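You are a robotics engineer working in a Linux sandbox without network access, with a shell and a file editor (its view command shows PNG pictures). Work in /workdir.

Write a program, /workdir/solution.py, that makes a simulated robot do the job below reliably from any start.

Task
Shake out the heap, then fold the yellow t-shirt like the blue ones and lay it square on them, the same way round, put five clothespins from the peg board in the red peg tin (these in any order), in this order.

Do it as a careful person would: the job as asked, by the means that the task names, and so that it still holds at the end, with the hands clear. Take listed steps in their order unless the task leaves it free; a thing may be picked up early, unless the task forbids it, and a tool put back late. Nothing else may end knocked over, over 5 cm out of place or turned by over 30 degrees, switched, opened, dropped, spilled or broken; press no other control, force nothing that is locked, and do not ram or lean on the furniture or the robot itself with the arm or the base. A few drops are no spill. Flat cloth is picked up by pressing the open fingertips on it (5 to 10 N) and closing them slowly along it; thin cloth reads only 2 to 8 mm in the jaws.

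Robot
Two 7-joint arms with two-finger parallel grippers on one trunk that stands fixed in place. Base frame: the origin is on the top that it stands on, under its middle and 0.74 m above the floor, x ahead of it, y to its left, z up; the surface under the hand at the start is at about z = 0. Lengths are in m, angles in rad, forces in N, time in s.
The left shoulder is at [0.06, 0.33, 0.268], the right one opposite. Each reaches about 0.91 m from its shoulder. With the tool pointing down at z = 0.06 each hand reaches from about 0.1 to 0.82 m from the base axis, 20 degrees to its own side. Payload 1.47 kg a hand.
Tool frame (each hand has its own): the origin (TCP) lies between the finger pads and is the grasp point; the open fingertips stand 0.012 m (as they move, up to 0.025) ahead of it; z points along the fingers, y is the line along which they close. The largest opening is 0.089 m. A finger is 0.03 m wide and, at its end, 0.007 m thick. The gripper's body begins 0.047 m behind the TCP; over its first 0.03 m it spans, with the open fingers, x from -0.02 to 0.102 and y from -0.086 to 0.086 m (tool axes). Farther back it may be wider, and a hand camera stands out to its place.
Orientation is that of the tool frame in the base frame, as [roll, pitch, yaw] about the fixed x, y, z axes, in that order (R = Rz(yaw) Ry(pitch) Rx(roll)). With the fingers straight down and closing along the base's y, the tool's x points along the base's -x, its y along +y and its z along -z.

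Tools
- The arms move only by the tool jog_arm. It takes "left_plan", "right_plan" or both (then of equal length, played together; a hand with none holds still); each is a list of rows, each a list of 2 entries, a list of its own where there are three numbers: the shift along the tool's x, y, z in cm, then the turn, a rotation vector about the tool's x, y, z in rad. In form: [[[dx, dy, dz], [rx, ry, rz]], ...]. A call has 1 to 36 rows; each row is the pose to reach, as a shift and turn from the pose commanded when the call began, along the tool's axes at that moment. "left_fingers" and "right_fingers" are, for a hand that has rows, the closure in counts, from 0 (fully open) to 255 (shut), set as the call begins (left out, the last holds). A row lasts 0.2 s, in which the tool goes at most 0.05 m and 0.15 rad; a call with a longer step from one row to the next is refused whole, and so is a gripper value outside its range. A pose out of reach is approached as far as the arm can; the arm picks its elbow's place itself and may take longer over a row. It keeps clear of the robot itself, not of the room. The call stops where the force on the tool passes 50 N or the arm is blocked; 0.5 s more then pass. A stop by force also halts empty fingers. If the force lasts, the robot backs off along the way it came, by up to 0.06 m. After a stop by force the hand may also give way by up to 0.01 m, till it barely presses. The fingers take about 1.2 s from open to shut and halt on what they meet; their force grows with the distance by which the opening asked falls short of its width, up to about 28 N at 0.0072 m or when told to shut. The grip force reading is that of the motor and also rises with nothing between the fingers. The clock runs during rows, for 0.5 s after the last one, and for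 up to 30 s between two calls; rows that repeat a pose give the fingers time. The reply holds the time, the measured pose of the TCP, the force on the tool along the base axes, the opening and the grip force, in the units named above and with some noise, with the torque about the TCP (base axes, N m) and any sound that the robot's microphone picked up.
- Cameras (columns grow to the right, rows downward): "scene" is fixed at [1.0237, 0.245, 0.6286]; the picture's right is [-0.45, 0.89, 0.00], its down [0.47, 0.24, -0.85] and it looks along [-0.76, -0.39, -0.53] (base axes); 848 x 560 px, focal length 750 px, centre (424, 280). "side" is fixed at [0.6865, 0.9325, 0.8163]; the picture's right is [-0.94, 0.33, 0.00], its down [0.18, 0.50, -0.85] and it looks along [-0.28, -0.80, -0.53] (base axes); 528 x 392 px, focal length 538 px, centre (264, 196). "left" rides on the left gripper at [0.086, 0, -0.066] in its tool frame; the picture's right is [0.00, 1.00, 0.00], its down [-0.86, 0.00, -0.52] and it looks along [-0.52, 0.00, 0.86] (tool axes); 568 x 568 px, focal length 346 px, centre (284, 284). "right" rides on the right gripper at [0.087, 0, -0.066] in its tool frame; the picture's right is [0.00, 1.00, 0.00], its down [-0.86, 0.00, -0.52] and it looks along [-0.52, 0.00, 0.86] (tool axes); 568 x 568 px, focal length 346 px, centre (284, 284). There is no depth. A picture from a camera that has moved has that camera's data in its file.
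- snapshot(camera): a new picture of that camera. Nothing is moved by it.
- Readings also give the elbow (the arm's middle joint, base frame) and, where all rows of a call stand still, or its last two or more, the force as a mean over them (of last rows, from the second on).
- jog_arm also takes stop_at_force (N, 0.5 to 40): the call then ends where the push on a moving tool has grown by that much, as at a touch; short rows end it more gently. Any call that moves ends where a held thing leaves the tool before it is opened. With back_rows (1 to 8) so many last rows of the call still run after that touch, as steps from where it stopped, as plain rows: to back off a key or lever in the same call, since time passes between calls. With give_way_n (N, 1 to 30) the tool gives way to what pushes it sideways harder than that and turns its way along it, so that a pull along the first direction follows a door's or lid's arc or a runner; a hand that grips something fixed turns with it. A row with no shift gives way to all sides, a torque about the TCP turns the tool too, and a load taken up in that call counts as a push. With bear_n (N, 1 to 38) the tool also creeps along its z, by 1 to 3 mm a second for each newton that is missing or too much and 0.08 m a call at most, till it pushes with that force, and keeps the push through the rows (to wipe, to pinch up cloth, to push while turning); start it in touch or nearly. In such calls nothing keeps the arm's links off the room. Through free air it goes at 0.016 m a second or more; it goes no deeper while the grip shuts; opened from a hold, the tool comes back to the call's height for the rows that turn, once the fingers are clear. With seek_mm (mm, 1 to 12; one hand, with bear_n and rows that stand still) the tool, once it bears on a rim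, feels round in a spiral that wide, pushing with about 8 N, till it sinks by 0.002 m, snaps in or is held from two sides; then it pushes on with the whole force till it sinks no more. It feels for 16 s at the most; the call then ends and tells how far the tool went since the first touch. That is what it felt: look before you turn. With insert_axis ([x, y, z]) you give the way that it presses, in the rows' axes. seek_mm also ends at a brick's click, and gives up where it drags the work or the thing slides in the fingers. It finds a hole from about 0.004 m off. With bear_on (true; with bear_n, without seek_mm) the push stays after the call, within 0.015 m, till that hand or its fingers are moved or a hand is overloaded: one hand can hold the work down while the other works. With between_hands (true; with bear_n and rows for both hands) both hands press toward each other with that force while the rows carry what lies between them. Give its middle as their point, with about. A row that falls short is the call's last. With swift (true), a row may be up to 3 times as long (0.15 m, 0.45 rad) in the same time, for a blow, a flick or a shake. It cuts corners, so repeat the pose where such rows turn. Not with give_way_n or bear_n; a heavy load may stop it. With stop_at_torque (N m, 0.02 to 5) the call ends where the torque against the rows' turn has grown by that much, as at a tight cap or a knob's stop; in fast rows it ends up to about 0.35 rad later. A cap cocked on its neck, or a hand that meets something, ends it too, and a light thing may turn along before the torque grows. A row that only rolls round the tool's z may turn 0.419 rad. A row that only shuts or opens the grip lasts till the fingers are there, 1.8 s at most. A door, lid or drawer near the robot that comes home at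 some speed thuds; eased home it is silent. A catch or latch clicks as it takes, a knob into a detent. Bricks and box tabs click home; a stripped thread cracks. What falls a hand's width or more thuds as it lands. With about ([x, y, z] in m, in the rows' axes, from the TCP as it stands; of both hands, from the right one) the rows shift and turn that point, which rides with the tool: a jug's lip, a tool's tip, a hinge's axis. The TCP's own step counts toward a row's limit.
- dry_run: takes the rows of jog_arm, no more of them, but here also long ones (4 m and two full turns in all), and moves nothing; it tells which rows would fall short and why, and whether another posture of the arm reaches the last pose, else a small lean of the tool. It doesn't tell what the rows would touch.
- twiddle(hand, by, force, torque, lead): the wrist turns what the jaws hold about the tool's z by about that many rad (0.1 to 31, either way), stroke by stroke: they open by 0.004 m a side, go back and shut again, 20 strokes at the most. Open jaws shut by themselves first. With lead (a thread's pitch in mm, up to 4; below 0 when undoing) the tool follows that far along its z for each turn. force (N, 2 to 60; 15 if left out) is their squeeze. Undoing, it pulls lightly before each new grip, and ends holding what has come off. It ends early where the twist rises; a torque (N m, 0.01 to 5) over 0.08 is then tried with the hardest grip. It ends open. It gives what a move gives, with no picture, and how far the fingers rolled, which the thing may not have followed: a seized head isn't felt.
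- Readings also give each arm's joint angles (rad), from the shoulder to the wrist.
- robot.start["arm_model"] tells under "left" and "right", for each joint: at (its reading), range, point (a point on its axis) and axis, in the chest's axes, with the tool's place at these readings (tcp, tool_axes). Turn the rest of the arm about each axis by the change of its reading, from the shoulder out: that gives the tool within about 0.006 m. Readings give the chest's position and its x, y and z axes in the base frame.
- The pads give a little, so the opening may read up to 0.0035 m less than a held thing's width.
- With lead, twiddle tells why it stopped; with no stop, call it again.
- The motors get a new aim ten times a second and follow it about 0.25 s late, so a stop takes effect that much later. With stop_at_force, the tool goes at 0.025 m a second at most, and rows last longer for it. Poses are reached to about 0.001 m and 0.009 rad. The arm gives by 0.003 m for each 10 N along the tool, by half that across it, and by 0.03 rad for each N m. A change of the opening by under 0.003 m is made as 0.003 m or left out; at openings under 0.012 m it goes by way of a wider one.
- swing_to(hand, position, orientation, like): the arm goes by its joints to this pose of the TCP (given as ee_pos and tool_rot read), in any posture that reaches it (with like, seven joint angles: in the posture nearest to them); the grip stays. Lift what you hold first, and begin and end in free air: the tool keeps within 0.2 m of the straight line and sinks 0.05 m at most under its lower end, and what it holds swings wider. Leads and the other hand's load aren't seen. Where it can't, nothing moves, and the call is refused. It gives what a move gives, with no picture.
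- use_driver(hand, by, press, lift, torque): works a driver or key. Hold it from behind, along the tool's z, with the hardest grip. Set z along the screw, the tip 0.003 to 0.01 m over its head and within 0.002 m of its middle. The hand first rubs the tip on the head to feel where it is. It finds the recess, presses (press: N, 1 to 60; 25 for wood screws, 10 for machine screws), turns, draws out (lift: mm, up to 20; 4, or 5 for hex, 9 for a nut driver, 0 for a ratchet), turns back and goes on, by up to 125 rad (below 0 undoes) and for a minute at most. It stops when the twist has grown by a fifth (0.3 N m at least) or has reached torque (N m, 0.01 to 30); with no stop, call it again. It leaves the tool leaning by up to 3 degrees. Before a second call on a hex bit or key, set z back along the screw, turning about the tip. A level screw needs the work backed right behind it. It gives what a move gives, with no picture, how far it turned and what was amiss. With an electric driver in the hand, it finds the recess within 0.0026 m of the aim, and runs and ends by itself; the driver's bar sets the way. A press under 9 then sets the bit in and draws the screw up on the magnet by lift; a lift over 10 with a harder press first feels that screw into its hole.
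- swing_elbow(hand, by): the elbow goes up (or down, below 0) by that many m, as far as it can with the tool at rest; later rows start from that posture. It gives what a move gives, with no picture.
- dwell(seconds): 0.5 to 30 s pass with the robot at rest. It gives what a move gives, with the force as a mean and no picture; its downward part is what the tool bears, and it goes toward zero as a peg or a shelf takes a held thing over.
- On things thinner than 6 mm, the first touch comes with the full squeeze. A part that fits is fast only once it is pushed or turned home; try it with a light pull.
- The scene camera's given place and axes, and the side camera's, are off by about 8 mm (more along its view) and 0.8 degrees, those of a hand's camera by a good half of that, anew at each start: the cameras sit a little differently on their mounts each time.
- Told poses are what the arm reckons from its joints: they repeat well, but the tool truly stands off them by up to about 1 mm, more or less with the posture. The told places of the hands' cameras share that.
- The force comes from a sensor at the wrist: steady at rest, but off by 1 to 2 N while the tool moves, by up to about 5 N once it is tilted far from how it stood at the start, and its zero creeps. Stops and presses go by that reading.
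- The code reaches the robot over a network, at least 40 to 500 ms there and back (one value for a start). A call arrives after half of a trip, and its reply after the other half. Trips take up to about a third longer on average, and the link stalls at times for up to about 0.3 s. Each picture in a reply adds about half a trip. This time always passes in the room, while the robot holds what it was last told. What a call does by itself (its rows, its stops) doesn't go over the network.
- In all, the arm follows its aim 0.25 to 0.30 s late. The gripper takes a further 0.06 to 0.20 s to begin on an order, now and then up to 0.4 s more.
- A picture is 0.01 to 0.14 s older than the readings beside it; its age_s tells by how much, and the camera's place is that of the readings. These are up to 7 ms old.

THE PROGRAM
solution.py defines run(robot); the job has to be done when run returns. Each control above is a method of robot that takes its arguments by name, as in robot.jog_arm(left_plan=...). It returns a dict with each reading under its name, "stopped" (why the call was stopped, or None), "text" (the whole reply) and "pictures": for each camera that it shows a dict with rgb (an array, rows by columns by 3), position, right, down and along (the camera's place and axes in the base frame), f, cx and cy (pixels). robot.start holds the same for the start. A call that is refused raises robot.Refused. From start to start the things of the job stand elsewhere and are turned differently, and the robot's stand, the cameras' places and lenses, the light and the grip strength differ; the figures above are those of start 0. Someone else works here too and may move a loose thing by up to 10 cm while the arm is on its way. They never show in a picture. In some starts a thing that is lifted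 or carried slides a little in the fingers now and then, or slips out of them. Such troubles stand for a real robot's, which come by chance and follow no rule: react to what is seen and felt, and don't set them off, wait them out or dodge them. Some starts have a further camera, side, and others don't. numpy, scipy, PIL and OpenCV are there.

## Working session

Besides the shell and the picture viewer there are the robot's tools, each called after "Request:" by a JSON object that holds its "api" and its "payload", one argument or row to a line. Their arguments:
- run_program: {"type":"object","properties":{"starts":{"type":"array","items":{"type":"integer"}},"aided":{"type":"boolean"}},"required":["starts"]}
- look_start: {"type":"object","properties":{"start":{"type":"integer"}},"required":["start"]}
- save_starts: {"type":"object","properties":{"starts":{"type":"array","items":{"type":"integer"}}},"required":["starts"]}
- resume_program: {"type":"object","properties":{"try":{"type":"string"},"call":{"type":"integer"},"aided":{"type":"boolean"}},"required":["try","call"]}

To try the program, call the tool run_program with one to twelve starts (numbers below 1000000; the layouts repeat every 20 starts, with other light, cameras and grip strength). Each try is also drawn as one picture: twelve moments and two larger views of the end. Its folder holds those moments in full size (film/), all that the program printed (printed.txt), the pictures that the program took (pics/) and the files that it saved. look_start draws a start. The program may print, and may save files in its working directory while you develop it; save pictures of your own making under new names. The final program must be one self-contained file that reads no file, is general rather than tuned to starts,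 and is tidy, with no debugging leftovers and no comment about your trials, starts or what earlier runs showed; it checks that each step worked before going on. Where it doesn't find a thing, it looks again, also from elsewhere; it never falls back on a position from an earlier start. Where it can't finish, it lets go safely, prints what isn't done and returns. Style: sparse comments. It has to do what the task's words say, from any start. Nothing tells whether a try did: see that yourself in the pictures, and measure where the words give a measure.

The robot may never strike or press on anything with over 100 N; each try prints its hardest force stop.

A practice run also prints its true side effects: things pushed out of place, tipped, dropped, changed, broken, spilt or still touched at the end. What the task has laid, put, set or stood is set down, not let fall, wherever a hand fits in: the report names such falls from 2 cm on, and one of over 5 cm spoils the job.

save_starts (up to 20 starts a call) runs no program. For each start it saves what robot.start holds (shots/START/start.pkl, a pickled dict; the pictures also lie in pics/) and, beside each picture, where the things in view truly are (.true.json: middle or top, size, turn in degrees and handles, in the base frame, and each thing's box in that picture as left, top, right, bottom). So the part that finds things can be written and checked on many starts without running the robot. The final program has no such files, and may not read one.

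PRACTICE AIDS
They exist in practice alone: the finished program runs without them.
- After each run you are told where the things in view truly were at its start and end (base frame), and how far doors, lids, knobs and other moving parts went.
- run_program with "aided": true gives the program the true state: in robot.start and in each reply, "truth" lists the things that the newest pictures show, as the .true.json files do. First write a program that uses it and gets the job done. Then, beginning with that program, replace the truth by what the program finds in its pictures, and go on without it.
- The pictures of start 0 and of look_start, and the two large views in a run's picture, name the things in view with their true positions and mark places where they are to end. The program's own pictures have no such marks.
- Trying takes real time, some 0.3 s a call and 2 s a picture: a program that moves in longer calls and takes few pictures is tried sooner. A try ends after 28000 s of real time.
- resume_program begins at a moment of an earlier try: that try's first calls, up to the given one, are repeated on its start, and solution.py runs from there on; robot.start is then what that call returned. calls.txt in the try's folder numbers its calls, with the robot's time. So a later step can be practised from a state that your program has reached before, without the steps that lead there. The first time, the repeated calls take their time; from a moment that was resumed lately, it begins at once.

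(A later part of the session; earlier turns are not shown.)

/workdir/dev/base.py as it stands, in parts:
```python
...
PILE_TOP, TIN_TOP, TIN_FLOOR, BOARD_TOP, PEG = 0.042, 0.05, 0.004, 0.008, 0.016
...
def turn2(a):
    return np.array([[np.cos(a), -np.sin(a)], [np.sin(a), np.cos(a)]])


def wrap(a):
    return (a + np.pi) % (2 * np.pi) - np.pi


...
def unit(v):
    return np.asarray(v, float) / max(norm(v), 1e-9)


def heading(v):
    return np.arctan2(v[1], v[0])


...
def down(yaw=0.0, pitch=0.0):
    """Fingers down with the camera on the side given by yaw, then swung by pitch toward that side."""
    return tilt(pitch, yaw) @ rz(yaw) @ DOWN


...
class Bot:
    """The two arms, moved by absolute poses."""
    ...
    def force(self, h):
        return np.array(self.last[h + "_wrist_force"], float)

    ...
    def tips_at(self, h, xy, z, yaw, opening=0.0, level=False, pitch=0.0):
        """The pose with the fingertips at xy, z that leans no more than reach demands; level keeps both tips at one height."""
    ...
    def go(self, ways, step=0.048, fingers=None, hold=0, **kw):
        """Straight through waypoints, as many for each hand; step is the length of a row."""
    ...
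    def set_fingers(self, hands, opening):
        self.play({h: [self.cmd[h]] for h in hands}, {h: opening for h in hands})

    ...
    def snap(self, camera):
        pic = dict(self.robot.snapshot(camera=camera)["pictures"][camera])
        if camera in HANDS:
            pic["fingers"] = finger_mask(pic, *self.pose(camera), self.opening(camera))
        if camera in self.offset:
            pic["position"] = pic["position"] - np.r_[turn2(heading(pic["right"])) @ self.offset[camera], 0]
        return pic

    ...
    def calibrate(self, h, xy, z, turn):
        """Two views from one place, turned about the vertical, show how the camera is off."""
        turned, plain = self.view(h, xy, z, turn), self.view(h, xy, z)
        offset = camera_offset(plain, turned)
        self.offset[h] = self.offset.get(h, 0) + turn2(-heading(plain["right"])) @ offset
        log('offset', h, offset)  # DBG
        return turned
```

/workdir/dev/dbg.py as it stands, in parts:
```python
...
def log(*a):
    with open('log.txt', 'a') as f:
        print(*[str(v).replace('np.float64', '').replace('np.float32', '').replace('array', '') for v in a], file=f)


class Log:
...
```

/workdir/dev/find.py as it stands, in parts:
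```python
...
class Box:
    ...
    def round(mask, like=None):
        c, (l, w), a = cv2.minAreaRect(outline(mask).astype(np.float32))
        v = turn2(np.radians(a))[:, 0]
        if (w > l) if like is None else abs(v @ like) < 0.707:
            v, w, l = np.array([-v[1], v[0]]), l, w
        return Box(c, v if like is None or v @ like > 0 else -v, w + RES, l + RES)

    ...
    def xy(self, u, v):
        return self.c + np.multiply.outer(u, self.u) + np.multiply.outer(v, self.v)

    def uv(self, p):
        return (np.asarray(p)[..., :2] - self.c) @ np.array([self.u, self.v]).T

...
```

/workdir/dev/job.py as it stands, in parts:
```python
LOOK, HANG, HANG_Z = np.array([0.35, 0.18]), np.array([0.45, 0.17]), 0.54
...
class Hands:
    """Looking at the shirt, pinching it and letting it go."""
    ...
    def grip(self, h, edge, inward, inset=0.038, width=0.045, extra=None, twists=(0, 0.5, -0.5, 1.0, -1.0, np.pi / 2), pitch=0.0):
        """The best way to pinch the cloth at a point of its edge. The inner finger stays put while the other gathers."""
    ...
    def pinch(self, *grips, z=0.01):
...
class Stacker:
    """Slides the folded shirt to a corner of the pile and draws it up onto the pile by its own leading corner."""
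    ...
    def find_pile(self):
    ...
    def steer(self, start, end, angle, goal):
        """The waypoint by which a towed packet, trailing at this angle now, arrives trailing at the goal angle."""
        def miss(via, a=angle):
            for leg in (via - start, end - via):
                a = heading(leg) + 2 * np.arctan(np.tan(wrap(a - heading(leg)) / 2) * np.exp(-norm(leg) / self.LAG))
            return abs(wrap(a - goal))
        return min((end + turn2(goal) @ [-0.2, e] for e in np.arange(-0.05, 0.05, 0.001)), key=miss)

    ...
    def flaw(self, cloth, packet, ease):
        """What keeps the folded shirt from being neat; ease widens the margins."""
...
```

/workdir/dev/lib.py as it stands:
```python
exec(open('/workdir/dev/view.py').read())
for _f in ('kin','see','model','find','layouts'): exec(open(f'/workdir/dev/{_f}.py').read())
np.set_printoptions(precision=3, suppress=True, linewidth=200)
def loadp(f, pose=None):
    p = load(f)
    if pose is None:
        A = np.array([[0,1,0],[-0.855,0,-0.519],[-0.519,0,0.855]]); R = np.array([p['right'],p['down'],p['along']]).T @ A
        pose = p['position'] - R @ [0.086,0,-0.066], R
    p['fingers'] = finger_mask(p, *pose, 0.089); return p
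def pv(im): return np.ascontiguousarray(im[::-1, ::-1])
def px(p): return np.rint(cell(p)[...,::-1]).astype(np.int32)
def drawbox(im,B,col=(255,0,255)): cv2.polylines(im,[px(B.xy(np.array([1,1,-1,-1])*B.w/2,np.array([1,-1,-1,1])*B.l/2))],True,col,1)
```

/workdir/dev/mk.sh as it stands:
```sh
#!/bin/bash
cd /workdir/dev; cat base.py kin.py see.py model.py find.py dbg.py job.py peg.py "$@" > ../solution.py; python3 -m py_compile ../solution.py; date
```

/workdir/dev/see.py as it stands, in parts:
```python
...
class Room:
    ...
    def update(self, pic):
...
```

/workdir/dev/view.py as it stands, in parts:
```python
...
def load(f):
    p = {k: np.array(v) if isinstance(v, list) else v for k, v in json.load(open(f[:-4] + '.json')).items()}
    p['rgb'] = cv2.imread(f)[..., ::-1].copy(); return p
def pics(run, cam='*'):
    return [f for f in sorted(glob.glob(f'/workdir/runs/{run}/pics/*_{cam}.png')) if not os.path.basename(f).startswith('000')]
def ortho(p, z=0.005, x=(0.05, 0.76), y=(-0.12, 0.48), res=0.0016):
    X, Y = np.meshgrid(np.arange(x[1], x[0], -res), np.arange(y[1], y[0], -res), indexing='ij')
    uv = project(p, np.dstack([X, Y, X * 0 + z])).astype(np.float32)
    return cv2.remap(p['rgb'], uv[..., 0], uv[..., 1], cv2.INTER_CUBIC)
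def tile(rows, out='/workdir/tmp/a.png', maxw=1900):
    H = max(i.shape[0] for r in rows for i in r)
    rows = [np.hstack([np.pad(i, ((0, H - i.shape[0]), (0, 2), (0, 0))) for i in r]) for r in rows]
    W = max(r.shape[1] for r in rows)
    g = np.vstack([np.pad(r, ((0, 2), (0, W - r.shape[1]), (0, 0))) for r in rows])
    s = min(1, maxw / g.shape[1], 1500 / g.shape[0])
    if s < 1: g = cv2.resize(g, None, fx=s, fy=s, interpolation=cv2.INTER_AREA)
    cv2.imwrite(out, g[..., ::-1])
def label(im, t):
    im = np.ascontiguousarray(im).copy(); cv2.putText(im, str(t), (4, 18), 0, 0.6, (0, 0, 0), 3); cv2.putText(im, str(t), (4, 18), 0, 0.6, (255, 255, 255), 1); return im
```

View /workdir/tmp/a.png

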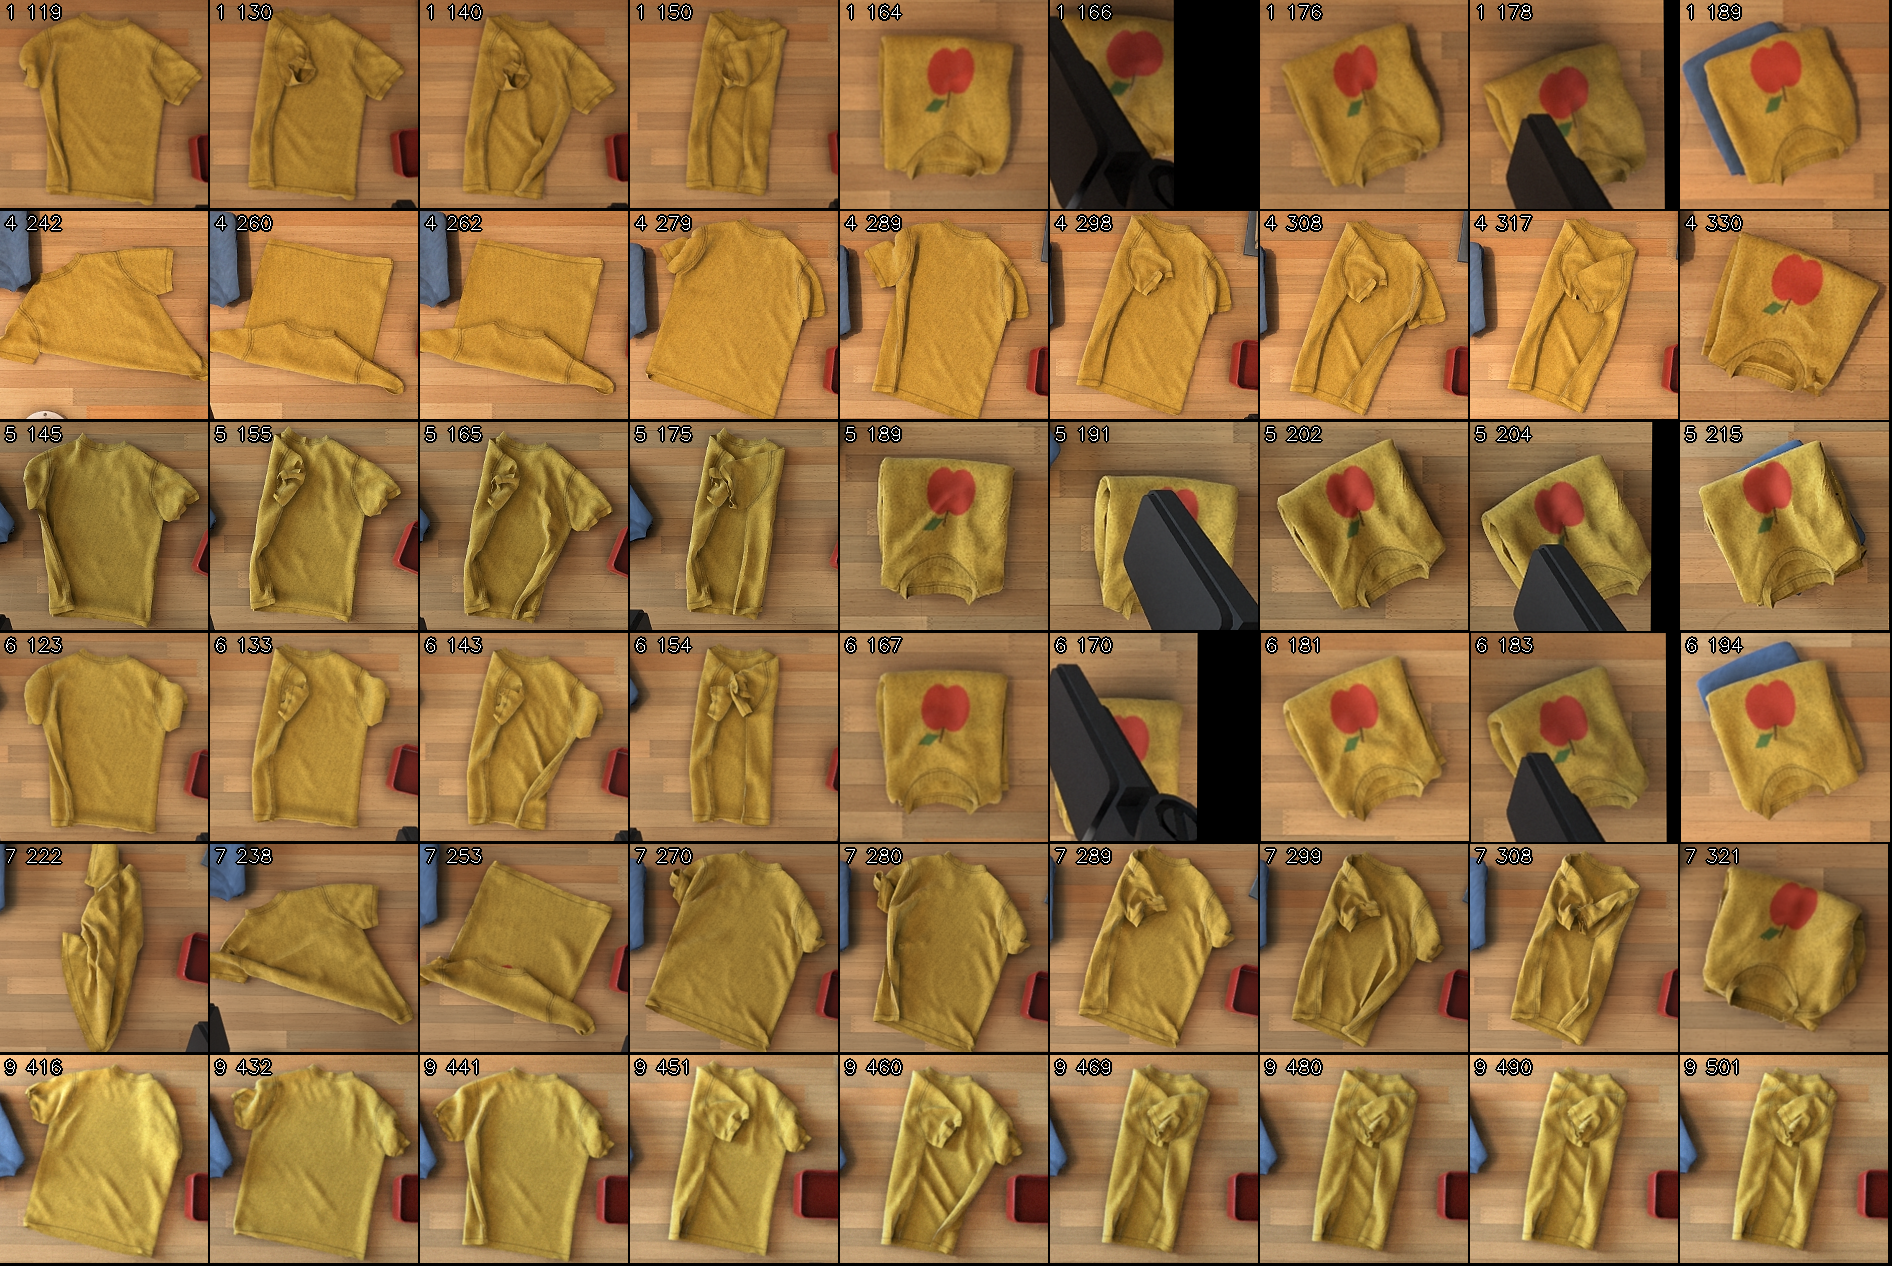

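```bash
cd /workdir/dev; cat > /tmp/t.py <<'E'
exec(open('/workdir/dev/lib.py').read())
rows=[[],[]]
for s in (1,5,6,8):
    fs=[f for f in pics(f'023_start{s}','left') if load(f)['along'][2]<-0.95]
    a,b=loadp(fs[-2]),loadp(fs[-1]); B=find_pile(a); print(s,B.c,np.degrees(B.yaw),B.w,B.l,a['position'],b['position'])
    for r,p in zip(rows,(a,b)):
        im=ortho(p,0.042,x=(B.c[0]-0.2,B.c[0]+0.2),y=(B.c[1]-0.2,B.c[1]+0.2),res=0.0009)
        q=B.xy(np.array([1,1,-1,-1])*B.w/2,np.array([1,-1,-1,1])*B.l/2); q=np.rint((B.c+0.2-q)/0.0009)[:,::-1].astype(np.int32)
        im=label(im,s); cv2.polylines(im,[q],True,(255,0,255),1); r.append(im)
tile(rows)
E
python3 /tmp/t.py; grep -h "^tow" ../runs/023_start{1,5,6,8}/log.txt; sed -n '/^pinch/h; /^tow/,$p' ../runs/023_start6/log.txt | cut -c1-170 | head -20
```

```text
1 [0.539 0.551] 22.24903106689453 0.18618382108211518 0.21815727245807648 [0.54  0.548 0.56 ] [0.538 0.547 0.6  ]
5 [0.501 0.517] 32.00535583496094 0.18749960851669312 0.22120756995677948 [0.492 0.524 0.56 ] [0.494 0.521 0.6  ]
6 [0.57  0.532] 26.029582977294922 0.18367778849601746 0.21610982310771942 [0.571 0.533 0.558] [0.572 0.53  0.6  ]
8 [0.55  0.529] 26.565050125122074 0.1844631541967392 0.21666253697872162 [0.551 0.523 0.561] [0.556 0.522 0.6  ]
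tow [0.438 0.331] [0.492 0.465] [0.583 0.643] turn -0.048
tow [0.427 0.302] [0.453 0.435] [0.522 0.623] turn -0.063
tow [0.495 0.307] [0.497 0.459] [0.619 0.619] turn -0.074
tow [0.484 0.304] [0.497 0.439] [0.591 0.616] turn -0.039
tow [0.495 0.307] [0.497 0.459] [0.619 0.619] turn -0.074
[154] jog_arm real=1903 t=337.3 left_plan=18
      l p=[0.6164, 0.6204, 0.0771] o=0.0081 F=[-1.9, -1.7, 2.5] q=[0.063, 0.862, -0.764, 1.456, 0.628, 1.086, -1.333] ez=0.43
[155] jog_arm real=1927 t=339.9 left_plan=1 left_fingers=140
      l p=[0.6168, 0.621, 0.0776] o=0.04 F=[0.3, 0.5, 0.2] q=[0.059, 0.862, -0.763, 1.45, 0.627, 1.089, -1.332] ez=0.43
[156] jog_arm real=1942 t=341.7 left_plan=4
      l p=[0.6436, 0.6624, 0.1408] o=0.04 F=[0.2, 0.3, -0.9] q=[-0.113, 0.923, -0.731, 1.107, 0.585, 1.304, -1.29] ez=0.414
[157] jog_arm real=1949 t=344.7 swift=True left_plan=6 left_fingers=0 right_plan=6 right_fingers=0
      l p=[0.5334, 0.5302, 0.4977] o=0.0888 F=[0.2, 0.5, -0.6] q=[0.555, -0.325, -0.838, 1.677, -0.087, 1.154, -0.302] ez=0.557
      r p=[0.2789, -0.2996, 0.3005] o=0.0888 F=[-0.3, 0.0, 0.2] q=[0.182, -0.92, -0.028, 2.543, -0.021, 1.518, -0.035] ez=0.4869
[158] snapshot real=1950 t=None camera=left
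packet [0.574 0.539] 18.5 size 0.195 0.202 outer 0.199 0.212 fill 0.955 out 0.008 motif 0.0041 [-0.006  0.054] 
   TRUE c=[0.577, 0.54, 0.051] own=[[0.5, 0.472, 0.039], [0.477, 0.546, 0.047], [0.576, 0.571, 0.054], [0.573, 0.494, 0.057]] neck=[0.475, 0.518, 0.039] top=0.072 corners
RESULT off [-0.007  0.003] turn -7.5 edges [ 0.019  0.003 -0.002  0.004] None
```

View /workdir/tmp/a.png

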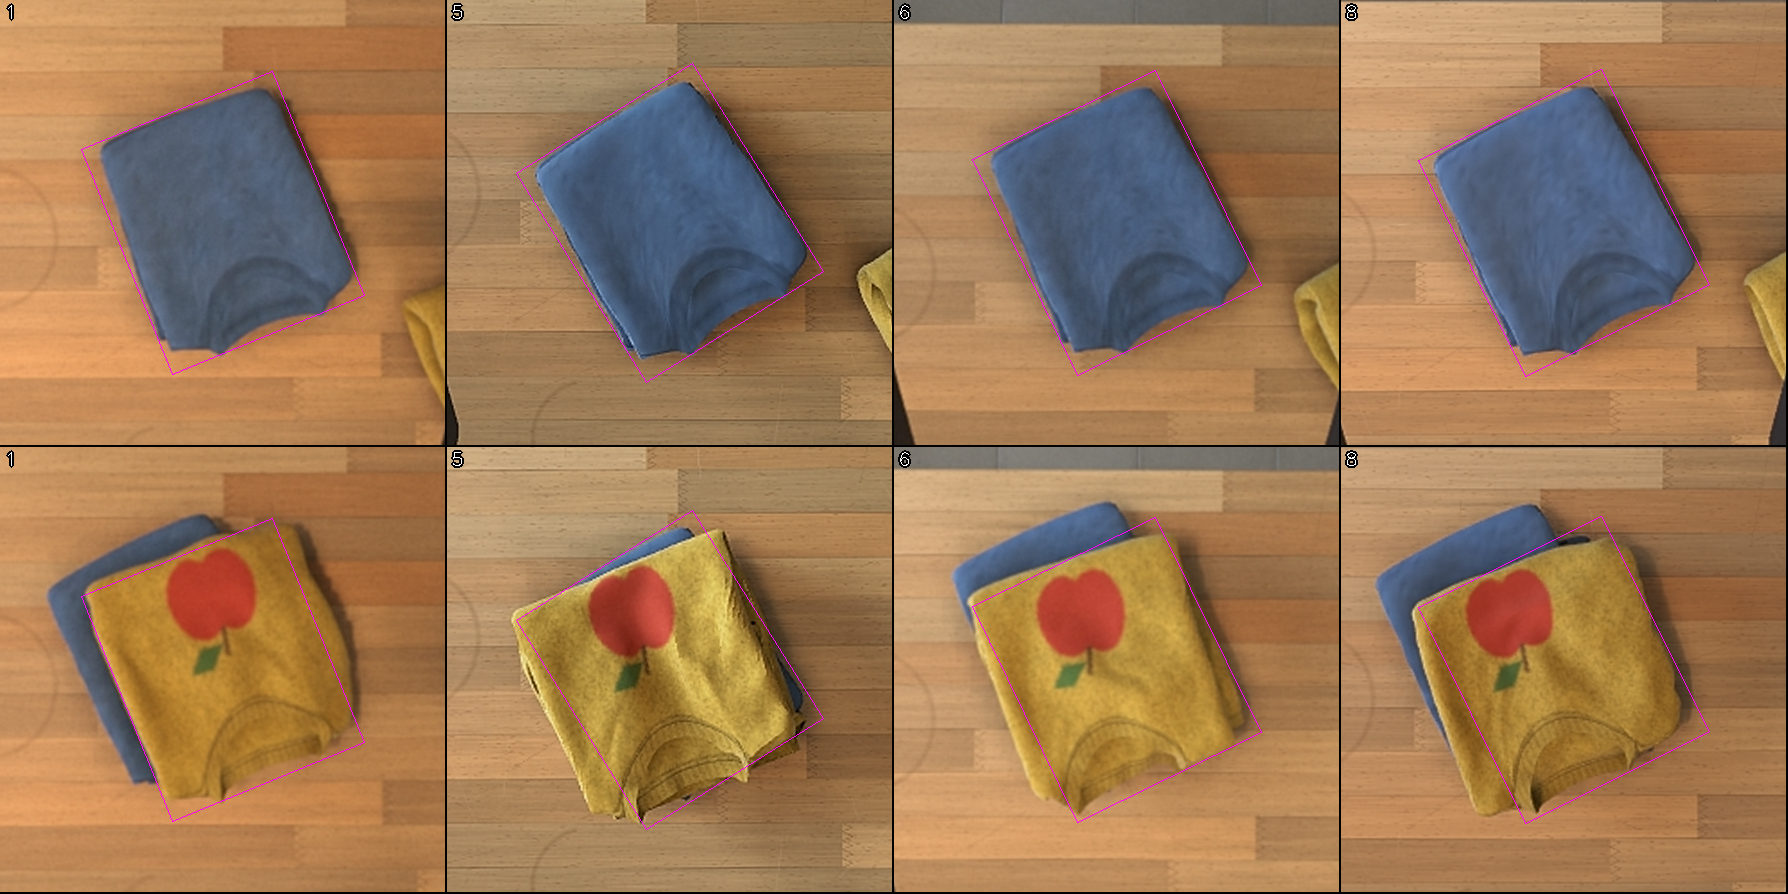

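```bash
cd /workdir/dev; ls old; ls ../runs | sed 's/_.*//' | uniq -c | tr '\n' ' '; cat > pl.py <<'E'
# pl.py run starts: the last picture of the pile with the pile's outline from before
exec(open('/workdir/dev/lib.py').read())
ims=[]
for d in sys.argv[1:]:
    fs=[f for f in pics(d,'left') if load(f)['along'][2]<-0.95]
    Bs=[find_pile(loadp(f)) for f in fs if load(f)['position'][1]>0.4 and load(f)['position'][2]<0.58]
    Bs=[B for B in Bs if B]
    if not Bs: continue
    B=Bs[-1]; p=loadp(fs[-1]); r=0.0011
    im=ortho(p,0.042,x=(B.c[0]-0.17,B.c[0]+0.17),y=(B.c[1]-0.17,B.c[1]+0.17),res=r)
    q=B.xy(np.array([1,1,-1,-1])*B.w/2,np.array([1,-1,-1,1])*B.l/2); q=np.rint((B.c+0.17-q)/r)[:,::-1].astype(np.int32)
    im=label(im,d); cv2.polylines(im,[q],True,(255,0,255),1); ims.append(im)
tile([ims[i:i+6] for i in range(0,len(ims),6)])
E
python3 pl.py $(cd ../runs; grep -l RESULT 0{14,15,16,17}*/log.txt | xargs -n1 dirname); for d in $(cd ../runs; grep -l RESULT 0{14,15,16,17,23}*/log.txt | xargs -n1 dirname); do echo -n "$d "; grep -A2 "^tow" ../runs/$d/log.txt | tail -1 | cut -c1-80; done
```

```text
base.py
dbg.py
e1.py
e2.py
e3.py
e4.py
e5.py
e6.py
e7.py
e8.py
fake.py
find.py
job17.py
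job_015.py
kin.py
layouts.py
model.py
peg1.py
s1.py
see.py
show.py
showfit.py
t.py
t2.py
view.py
      1 002       1 003       4 004       3 005       8 006       1 007       1 008       1 009       1 010       1 011      10 012      11 013       1 014      12 015       1 016      12 017       1 018       1 019      10 020       6 021       8 022      10 023 016_start1       l p=[0.5753, 0.6287, 0.0761] o=0.0073 F=[-1.4, -1.8, 2.1] q=[1.862, -0.895
017_start0       l p=[0.527, 0.599, 0.0782] o=0.0096 F=[-2.8, -4.1, 8.6] q=[0.243, 0.614, -
017_start11       l p=[0.5643, 0.5654, 0.0772] o=0.0075 F=[-1.6, -1.7, 2.3] q=[0.295, 0.672,
017_start12       l p=[0.59, 0.5661, 0.0769] o=0.0084 F=[-2.3, -1.6, 3.9] q=[0.065, 0.628, -
017_start3       l p=[0.604, 0.5881, 0.0772] o=0.0084 F=[-1.5, -1.2, 2.2] q=[-0.164, 0.637,
017_start5       l p=[0.5125, 0.6109, 0.0764] o=0.0072 F=[-1.0, -3.1, 5.0] q=[-0.267, 0.426
017_start6       l p=[0.6022, 0.6087, 0.0781] o=0.0076 F=[-1.0, -0.9, 1.1] q=[0.11, 0.798, 
017_start9       l p=[0.5357, 0.5269, 0.0767] o=0.0077 F=[-0.8, -2.1, 3.1] q=[-0.197, 0.367
023_start1       l p=[0.5828, 0.6393, 0.0773] o=0.0079 F=[-1.6, -1.7, 1.9] q=[0.045, 0.785,
023_start5       l p=[0.518, 0.6231, 0.0769] o=0.0088 F=[-0.6, -1.7, 2.9] q=[-0.028, 0.517,
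023_start6       l p=[0.6164, 0.6204, 0.0771] o=0.0081 F=[-1.9, -1.7, 2.5] q=[0.063, 0.862,
023_start8       l p=[0.5898, 0.6163, 0.0763] o=0.0076 F=[-1.9, -1.5, 3.5] q=[-0.052, 0.691
```

View /workdir/tmp/a.png

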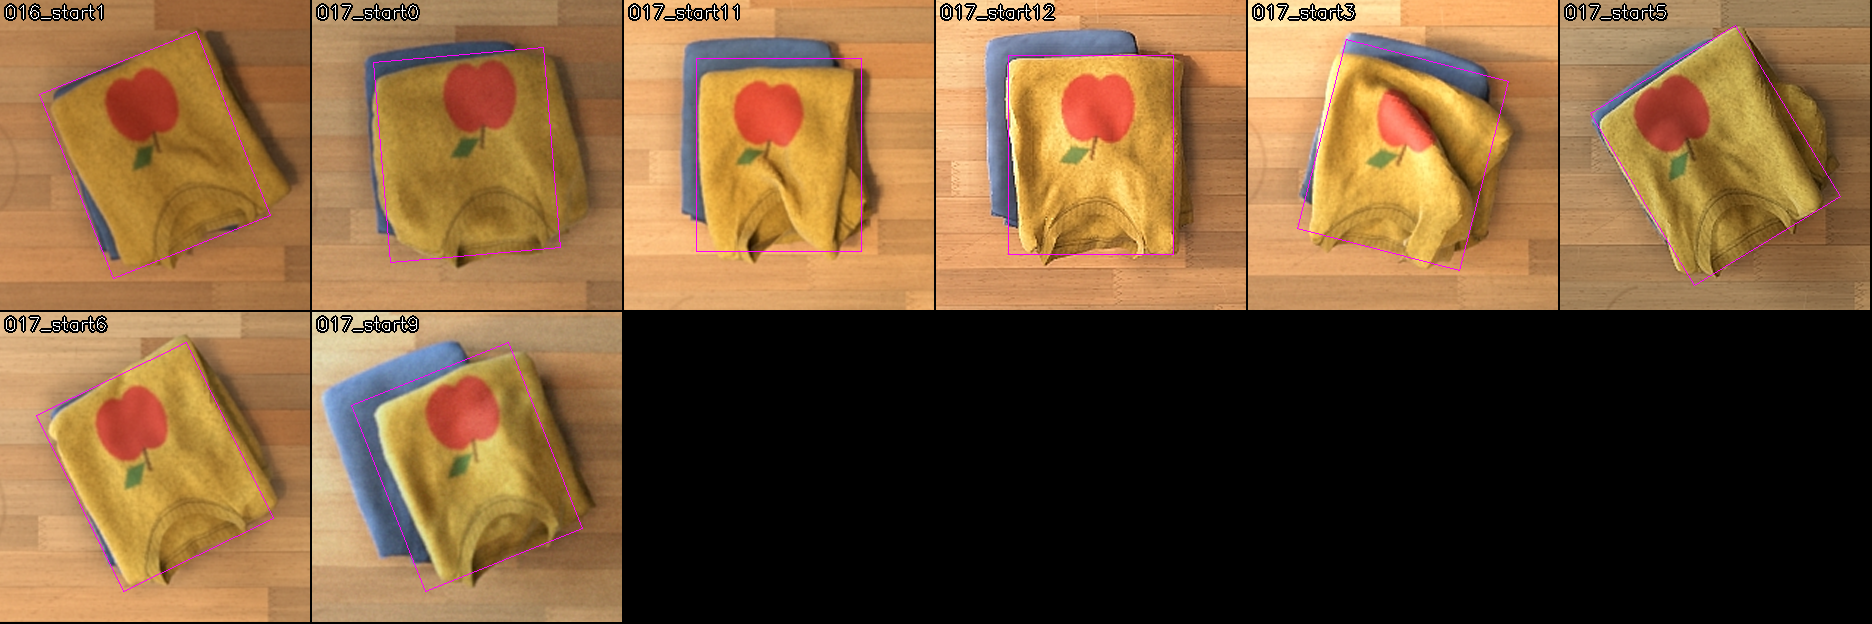

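```bash
cd /workdir/dev; for r in 007 008 009 010 011 014; do d=$(ls -d ../runs/${r}_*); echo "== $d $(wc -l < $d/calls.txt)"; grep -n "^class \|^def run" $d/solution.py | tail -2 | tr '\n' ' '; echo; done; ls /workdir/runs -a | grep -v "_start" ; ls /workdir; for f in old/e[5-8].py old/s1.py; do echo "== $f"; head -c 1500 $f; done
```

```text
== ../runs/007_start19 91
486:class Frame: 528:def run(robot): 
== ../runs/008_start14 108
486:class Frame: 528:def run(robot): 
== ../runs/009_start19 119
486:class Frame: 566:def run(robot): 
== ../runs/010_start19 103
486:class Frame: 602:def run(robot): 
== ../runs/011_start19 121
486:class Frame: 634:def run(robot): 
== ../runs/014_start19 147
486:class Frame: 648:def run(robot): 
.
..
__pycache__
dev
pics
runs
shots
solution.py
start0
tmp
== old/e5.py
def tip(o):
    return 0.025 - 0.013 * (o / 0.089) ** 2

def counts(w):
    return int(255 * (1 - w / 0.0888))

def wrist_gap(b, h, p, R):
    S = b.arm[h].pts[0]
    w = np.asarray(p) - 0.247 * R[:, 2] - S
    side = w - (w @ R[:, 2]) * R[:, 2]
    return np.linalg.norm(w - 0.076 * unit(side)), np.linalg.norm(w[:2])

def reach(b, h, p, yaw, square=False):
    az = b.azimuth(h, p)
    for k in range(27):
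        for s in (1, -1):
            R = down(yaw, s * 0.05 * k, yaw if square else az)
            d, r = wrist_gap(b, h, p, R)
            if 0.185 < d < 0.625 and r > 0.16:
                return R
    return down(yaw)

def best_yaw(b, h, xy, axis):
    az = b.azimuth(h, [*xy, 0])
    cands = [az + wrap(heading(axis) + s * np.pi / 2 - az) for s in (1, -1)]
    return min(cands, key=lambda y: abs(y - az))

def at(xy, z, R, w=0.0):
    """TCP pose with the fingertips at xy, z."""
    return np.r_[xy, z + 0.015 * abs(R[2, 0])] - tip(w) * R[:, 2], R

def pinch(b, targets, width=0.035, z=0.011, press=7):
    """targets: hand -> (xy, R, shift while closing)"""
    b.go({h: [up(b, h, 0.1), at(xy, z + 0.06, R, width)] for h, (xy, R, s) in targets.items()}, fast=True, fingers={h: counts(width) for h in targets})
    b.go({h: [at(xy, z, R, width)] for h, (xy, R, s) in targets.items()}, step=0.035)
    b.play({h: [b.cmd[h]] * 3 for h in targets}, bear_n=press)
    b.play({h: [(b.cmd[h][0] + np.r_[s, 0] * t, b.cmd[h][1]) for t in (0.4, 0.8, 1, 1)] for h, (xy, R, s) in targets.items()== old/e6.py
def tip(o):
    return 0.025 - 0.013 * (o / 0.089) ** 2

def counts(w):
    return int(255 * (1 - w / 0.0888))

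def wrist_gap(b, h, p, R):
    S = b.arm[h].pts[0]
    w = np.asarray(p) - 0.247 * R[:, 2] - S
    side = w - (w @ R[:, 2]) * R[:, 2]
    return np.linalg.norm(w - 0.076 * unit(side)), np.linalg.norm(w[:2])

def reach(b, h, p, yaw, square=False):
    az = b.azimuth(h, p)
    for k in range(27):
        for s in (1, -1):
            R = down(yaw, s * 0.05 * k, yaw if square else az)
            d, r = wrist_gap(b, h, p, R)
            if 0.185 < d < 0.625 and r > 0.16:
                return R
    return down(yaw)

def best_yaw(b, h, xy, axis):
    az = b.azimuth(h, [*xy, 0])
    cands = [az + wrap(heading(axis) + s * np.pi / 2 - az) for s in (1, -1)]
    return min(cands, key=lambda y: abs(y - az))

def at(xy, z, R, w=0.0):
    """TCP pose with the fingertips at xy, z."""
    return np.r_[xy, z + 0.015 * abs(R[2, 0])] - tip(w) * R[:, 2], R

def pinch(b, targets, width=0.035, z=0.011, press=7):
    """targets: hand -> (xy, R, shift while closing)"""
    b.go({h: [up(b, h, 0.1), at(xy, z + 0.06, R, width)] for h, (xy, R, s) in targets.items()}, fast=True, fingers={h: counts(width) for h in targets})
    b.go({h: [at(xy, z, R, width)] for h, (xy, R, s) in targets.items()}, step=0.035)
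    b.play({h: [b.cmd[h]] * 3 for h in targets}, bear_n=press)
    b.play({h: [(b.cmd[h][0] + np.r_[s, 0] * t, b.cmd[h][1]) for t in (0.4, 0.8, 1, 1)] for h, (xy, R, s) in targets.items()== old/e7.py
def tip(o):
    return 0.025 - 0.013 * (o / 0.089) ** 2

def counts(w):
    return int(255 * (1 - w / 0.0888))

def wrist_gap(b, h, p, R):
    S = b.arm[h].pts[0]
    w = np.asarray(p) - 0.247 * R[:, 2] - S
    side = w - (w @ R[:, 2]) * R[:, 2]
    return np.linalg.norm(w - 0.076 * unit(side)), np.linalg.norm(w[:2])

def reach(b, h, p, yaw, square=False):
    az = b.azimuth(h, p)
    for k in range(27):
        for s in (1, -1):
            R = down(yaw, s * 0.05 * k, yaw if square else az)
            d, r = wrist_gap(b, h, p, R)
            if 0.185 < d < 0.625 and r > 0.16:
                return R
    return down(yaw)

def best_yaw(b, h, xy, axis):
    az = b.azimuth(h, [*xy, 0])
    cands = [az + wrap(heading(axis) + s * np.pi / 2 - az) for s in (1, -1)]
    return min(cands, key=lambda y: abs(y - az))

def at(xy, z, R, w=0.0):
    """TCP pose with the fingertips at xy, z."""
    return np.r_[xy, z + 0.015 * abs(R[2, 0])] - tip(w) * R[:, 2], R

def pinch(b, targets, width=0.035, z=0.011, press=7):
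    """targets: hand -> (xy, R, shift while closing)"""
    b.go({h: [up(b, h, 0.1), at(xy, z + 0.06, R, width)] for h, (xy, R, s) in targets.items()}, fast=True, fingers={h: counts(width) for h in targets})
    b.go({h: [at(xy, z, R, width)] for h, (xy, R, s) in targets.items()}, step=0.035)
    b.play({h: [b.cmd[h]] * 3 for h in targets}, bear_n=press)
    b.play({h: [(b.cmd[h][0] + np.r_[s, 0] * t, b.cmd[h][1]) for t in (0.4, 0.8, 1, 1)] for h, (xy, R, s) in targets.items()== old/e8.py
def tip(o):
    return 0.025 - 0.013 * (o / 0.089) ** 2

def counts(w):
    return int(255 * (1 - w / 0.0888))

def wrist_gap(b, h, p, R):
    S = b.arm[h].pts[0]
    w = np.asarray(p) - 0.247 * R[:, 2] - S
    side = w - (w @ R[:, 2]) * R[:, 2]
    return np.linalg.norm(w - 0.076 * unit(side)), np.linalg.norm(w[:2])

def reach(b, h, p, yaw, square=False):
    az = b.azimuth(h, p)
    for k in range(27):
        for s in (1, -1):
            R = down(yaw, s * 0.05 * k, yaw if square else az)
            d, r = wrist_gap(b, h, p, R)
            if 0.185 < d < 0.625 and r > 0.16:
                return R
    return down(yaw)

def best_yaw(b, h, xy, axis):
    az = b.azimuth(h, [*xy, 0])
    cands = [az + wrap(heading(axis) + s * np.pi / 2 - az) for s in (1, -1)]
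    return min(cands, key=lambda y: abs(y - az))

def at(xy, z, R, w=0.0):
    """TCP pose with the fingertips at xy, z."""
    return np.r_[xy, z + 0.015 * abs(R[2, 0])] - tip(w) * R[:, 2], R

def pinch(b, targets, width=0.035, z=0.011, press=7):
    """targets: hand -> (xy, R, shift while closing)"""
    b.go({h: [up(b, h, 0.1), at(xy, z + 0.06, R, width)] for h, (xy, R, s) in targets.items()}, fast=True, fingers={h: counts(width) for h in targets})
    b.go({h: [at(xy, z, R, width)] for h, (xy, R, s) in targets.items()}, step=0.035)
    b.play({h: [b.cmd[h]] * 3 for h in targets}, bear_n=press)
    b.play({h: [(b.cmd[h][0] + np.r_[s, 0] * t, b.cmd[h][1]) for t in (0.4, 0.8, 1, 1)] for h, (xy, R, s) in targets.items()== old/s1.py
def over(xy, z, yaw=0.0):
    R = down(yaw, 0.546)
    return np.r_[xy, z] - R @ [0.086, 0, -0.066], R

def run(robot):
    robot = Log(robot)
    b = Bot(robot)
    b.go({'left': [([0.4, 0.16, 0.4], down(0, 0.0))], 'right': [([0.4, -0.25, 0.35], down(0.3, 0.0))]}, fast=True)
    b.swing('right', [0.3, -0.22, 0.3], down(0.3))
    b.swing('left', *over([0.4, 0.18], 0.58))
    b.go({'left': [over([0.4, 0.18], 0.58)]}, fast=True); b.snap('left')
    b.go({'left': [over([0.4, 0.18], 0.58, -1.57)]}, fast=True); b.snap('left')
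    b.go({'left': [over([0.5, 0.47], 0.45)]}, fast=True); b.snap('left')
    b.go({'right': [over([0.58, -0.24], 0.36)]}, fast=True); b.snap('right')
    b.go({'right': [over([0.58, -0.24], 0.36, 1.57)]}, fast=True); b.snap('right')
    b.go({'right': [over([0.36, -0.11], 0.36, 0.6)]}, fast=True); b.snap('right')
    import pickle; pickle.dump(robot.truth, open('truth.pkl', 'wb'))
```

```bash
cd /workdir/dev; for r in 009_start19 010_start19 011_start19 014_start19; do echo "== $r"; sed -n '/^def run/,$p' ../runs/$r/solution.py | cut -c1-190 | head -32; done; cat > /tmp/t.py <<'E'
exec(open('/workdir/dev/lib.py').read())
rows=[]
for r in ('009_start19','010_start19','011_start19','014_start19'):
    fs=sorted(glob.glob(f'/workdir/runs/{r}/film/*.png'))[-5:]
    rows.append([label(cv2.resize(cv2.imread(f)[...,::-1],(376,248)),r[:3]) for f in fs])
tile(rows)
E
python3 /tmp/t.py
```

```text
== 009_start19
def run(robot):
    robot = Log(robot)
    b = Bot(robot)
    h = 'left'
    pc, pv, pw, pl = find_pile(b)
    c = look(b); F = Frame(c)
    log('frame', F.o, F.ev, F.length)
    W = 0.088
    for k in (-1, 1):
        u, v = F.uv(c.edge).T
        i = np.argmax(np.where(abs(v - 0.025) < 0.004, k * u, -1))
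        fold_over(b, h, c.edge[i], F.xy(2 * k * W - u[i], v[i]))
        c = look(b)
        u, v = F.uv(c.edge).T
        i = np.argmax(np.where(v > 0.2, k * u + 0.3 * v, -1))
        fold_over(b, h, c.edge[i], F.xy(2 * k * W - u[i], v[i]), zl=0.024)
        c = look(b)
    u, v = F.uv(c.edge).T
    i = np.argmax(np.where(abs(u) < 0.005, v, -1))
    fold_over(b, h, c.edge[i], F.xy(0, 0.0), zl=0.024, snap=True)
    c = look(b)
    b.snap('side')
    cc, cv, w, l = rect(c.mask)
    cv *= -np.sign(cv @ F.ev)
    log('packet', cc, cv, w, l)
    carry(b, h, cc - cv * l / 2, cv, pc - pv * l / 2, pv, 0.0, 0.042, l)
    look(b, over(pc))
    b.snap('side')
== 010_start19
def run(robot):
    robot = Log(robot)
    b = Bot(robot)
    h = 'left'
    c = look(b); F = Frame(c)
    log('frame', F.o, F.ev, F.length)
    W = 0.088
    for k in (-1, 1):
        u, v = F.uv(c.edge).T
        i = np.argmax(np.where(abs(v - 0.025) < 0.004, k * u, -1))
        fold_over(b, h, c.edge[i], F.xy(2 * k * W - u[i], v[i]))
        c = look(b)
        u, v = F.uv(c.edge).T
        i = np.argmax(np.where(v > 0.2, k * u + 0.3 * v, -1))
        fold_over(b, h, c.edge[i], F.xy(2 * k * W - u[i], v[i]), zl=0.024)
        c = look(b)
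    half_fold(b, c, F)
    c = look(b)
    b.snap('scene')
== 011_start19
def run(robot):
    robot = Log(robot)
    b = Bot(robot)
    h = 'left'
    pc, pv, pw, pl = np.array([0.582, 0.523]), np.array([-0.944, 0.329]), 0.185, 0.217
    pn = np.array([pv[1], -pv[0]])
    diag = unit(-pv * pl + pn * pw)
    via = pc + pv * pl / 2 - pn * pw / 2
    c, cc, cv, w, l = packet(b)
    slide(b, h, cc - 0.025 * cv, heading(-cv), via - 0.175 * diag - 0.025 * pv, heading(-pv))
    c, cc, cv, w, l = packet(b)
    cn = np.array([cv[1], -cv[0]])
    d = -unit(-cv * l + cn * w)
    corner = c.edge[np.argmin(c.edge @ d)]
    tow(b, h, corner, d, pc + diag * 0.135, -diag, via)
    packet(b, over(pc))
== 014_start19
def run(robot):
    robot = Log(robot)
    b = Bot(robot)
    a = np.radians(-19)
    p = np.array([0.575, 0.49])
    nudge(b, p, a, p + [0.01, 0.028], a, 2.5)
    p = p + [0.01, 0.028]
    nudge(b, p, a, p, a - 0.15, 2.5)
    nudge(b, p, a, p + [-0.02, 0.0], a + 0.15, 5)
    b.go({'left': [([0.3, 0.52, 0.14], down(0.0, 1.2))]}, fast=True)
    b.snap('left')
```

View /workdir/tmp/a.png

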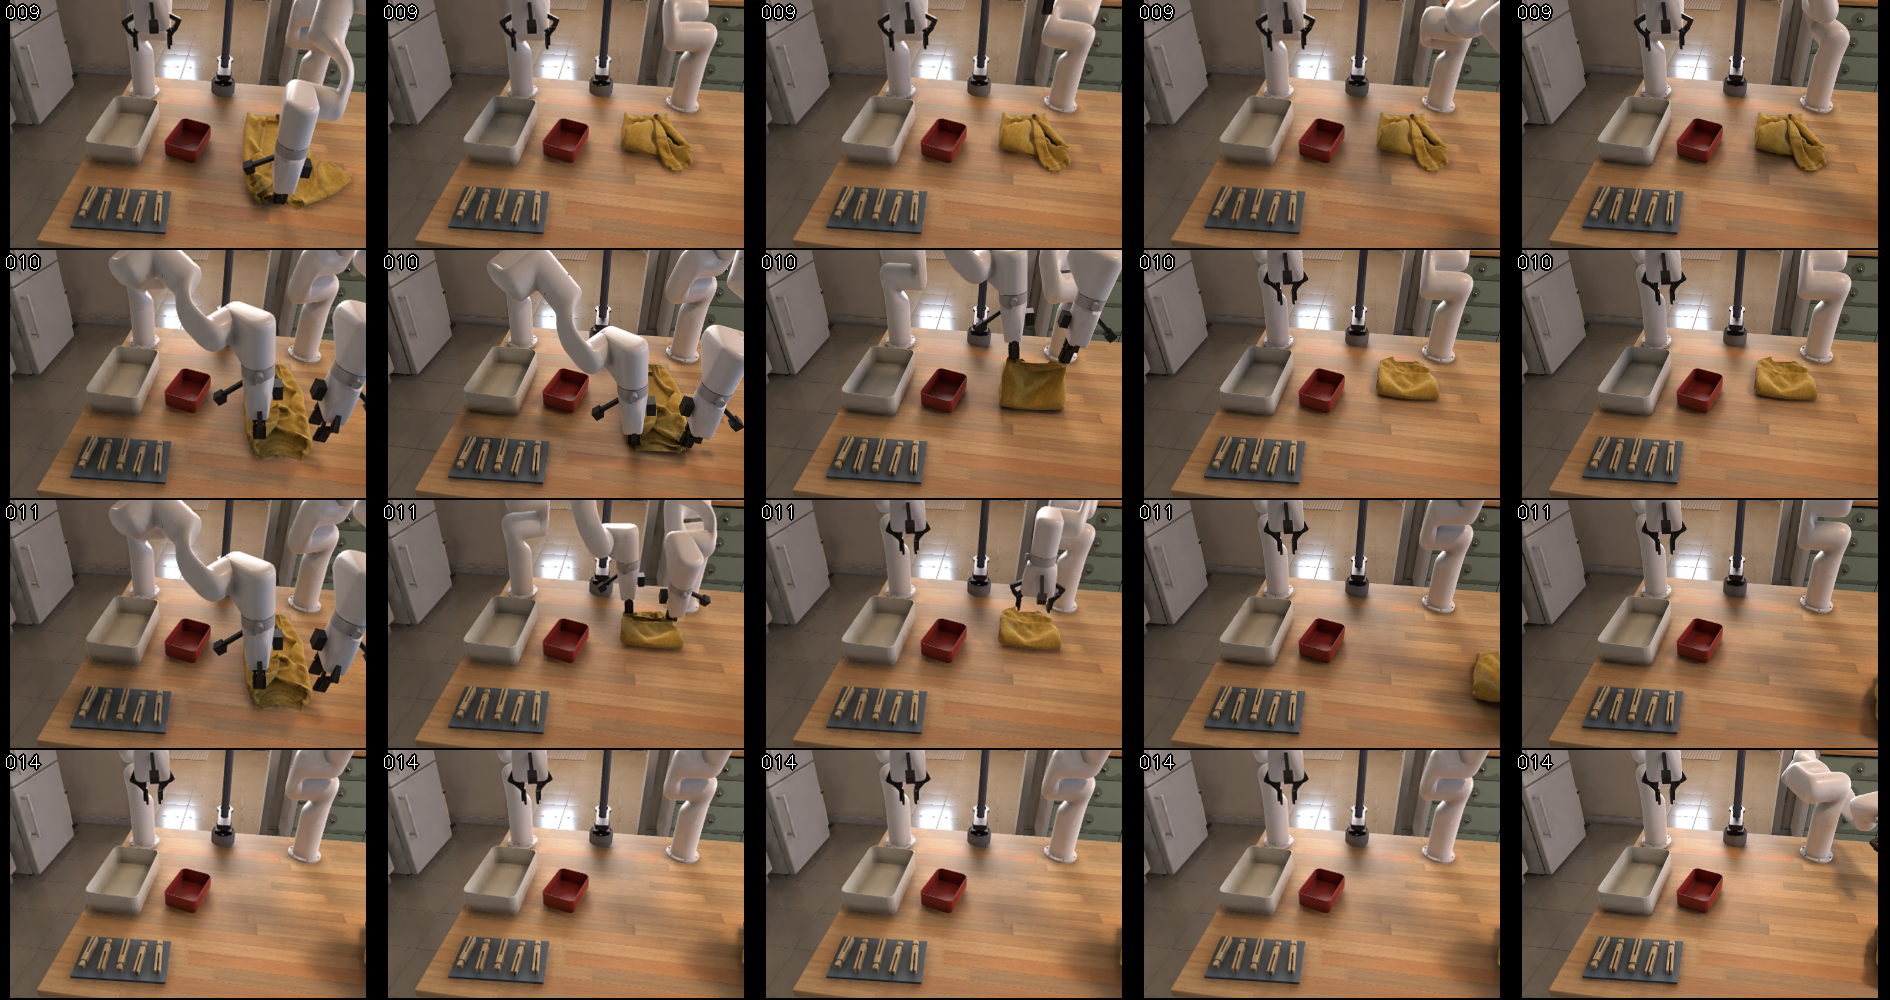

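```bash
cd /workdir/dev; grep -h "^offset" ../runs/023_start{1,5,6,8}/log.txt; sed -n '144,152p' ../runs/023_start6/calls.txt | cut -c1-100; cat > e9.py <<'E'


P = dict(Ws=-0.001, Wh=0.007, dv=0.01, sv=0.1, hv=0.04, top=0.234, hin=0.028, slant=0.15, wide=0.004, fan=0.25, turn=-0.065, lead=[-0.005, 0.011], tries=14)


def blues():
    return [(t['centre'], t['yaw']) for t in Log.me.truth if 'blue' in t['name']]


def watch(b):
    b.snap('right')
    log('check', b.cmd['left'][0], b.force('left'), blues())


def setup(robot):
    b = Bot(robot)
    hands = Hands(b)
    st = Stacker(hands)
    hands.room.update(b.calibrate("left", LOOK + [0.05, 0.1], 0.58, -np.pi / 2))
    pile = st.find_pile()
    log('check', blues())
    cloth, packet = st.packet(pile.xy(0.22, -0.2), pile.v)
    b.go({'right': [(np.array([0.5, -0.1, 0.3]), down(1.0, 0.6)), (np.array([0.66, 0.1, 0.2]), down(1.75, 1.4))]}, step=0.1)
    return b, hands, st, pile, cloth, packet


def result(st, pile):
    cloth, packet = st.packet(pile.c, pile.v, PILE_TOP + 0.015)
    u, v = pile.uv(cloth.edge).T
    log('RESULT off', pile.uv(packet.c), 'turn', round(np.degrees(wrap(packet.yaw - pile.yaw)), 1), 'edges', np.array([-u.min() - pile.w / 2, u.max() - pile.w / 2, -v.min() - pile.l / 2, v.max() - pile.l / 2]), st.flaw(cloth, packet, 0), blues())
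E
cat > x1.py <<'E'


def run(robot):
    robot = Log(robot)
    b, hands, st, pile, cloth, packet = setup(robot)
    h = 'left'
    corner = cloth.edge[np.argmax(cloth.edge @ (packet.v - packet.u))]
    inward = unit(packet.c - corner)
    g = hands.grip(h, corner, inward, inset=0.045, width=0.06, twists=(0,))
    hands.pinch(g, z=0.02)
    turn = wrap(pile.yaw - packet.yaw) + P['turn']
    ahead = turn2(turn) @ -inward
    end = pile.xy(*packet.uv(g.at) + P['lead'])
    via = st.steer(g.at, end, heading(-inward), heading(ahead))
    stations = ((g.at + 0.012 * unit(via - g.at), 0.035, 0), (g.at + 0.04 * unit(via - g.at), 0.066, 0.1), ((g.at + via) / 2, 0.069, 0.3), (via, 0.072, 0.5), (via * 0.73 + end * 0.27, 0.071, 0.65), (via * 0.46 + end * 0.54, 0.07, 0.8), (end - 0.04 * ahead, 0.068, 0.9), (end, 0.056, 1))
    for xy, z, t in stations:
        b.go({h: [b.tips_at(h, xy, z, g.yaw + turn * t, level=True)]}, step=0.025)
        watch(b)
    b.set_fingers([h], 0.04)
    watch(b)
    b.go({h: [b.tips_at(h, end + s * ahead, z, g.yaw + turn, 0.04, True) for s, z in ((0.04, 0.062), (0.05, 0.12))]}, step=0.03)
    watch(b)
    result(st, pile)
E
./mk.sh e9.py x1.py
```

```text
offset left [-0.     0.003]
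offset left [ 0.008 -0.008]
offset left [-0.003  0.001]
offset left [-0.004  0.005]
144 315.2 s jog_arm
145 317.4 s jog_arm
146 317.9 s snapshot
147 320.3 s jog_arm
148 320.8 s snapshot
149 325.4 s jog_arm
150 326.8 s jog_arm
151 328.4 s jog_arm
152 330.0 s jog_arm
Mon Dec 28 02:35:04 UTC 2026
```

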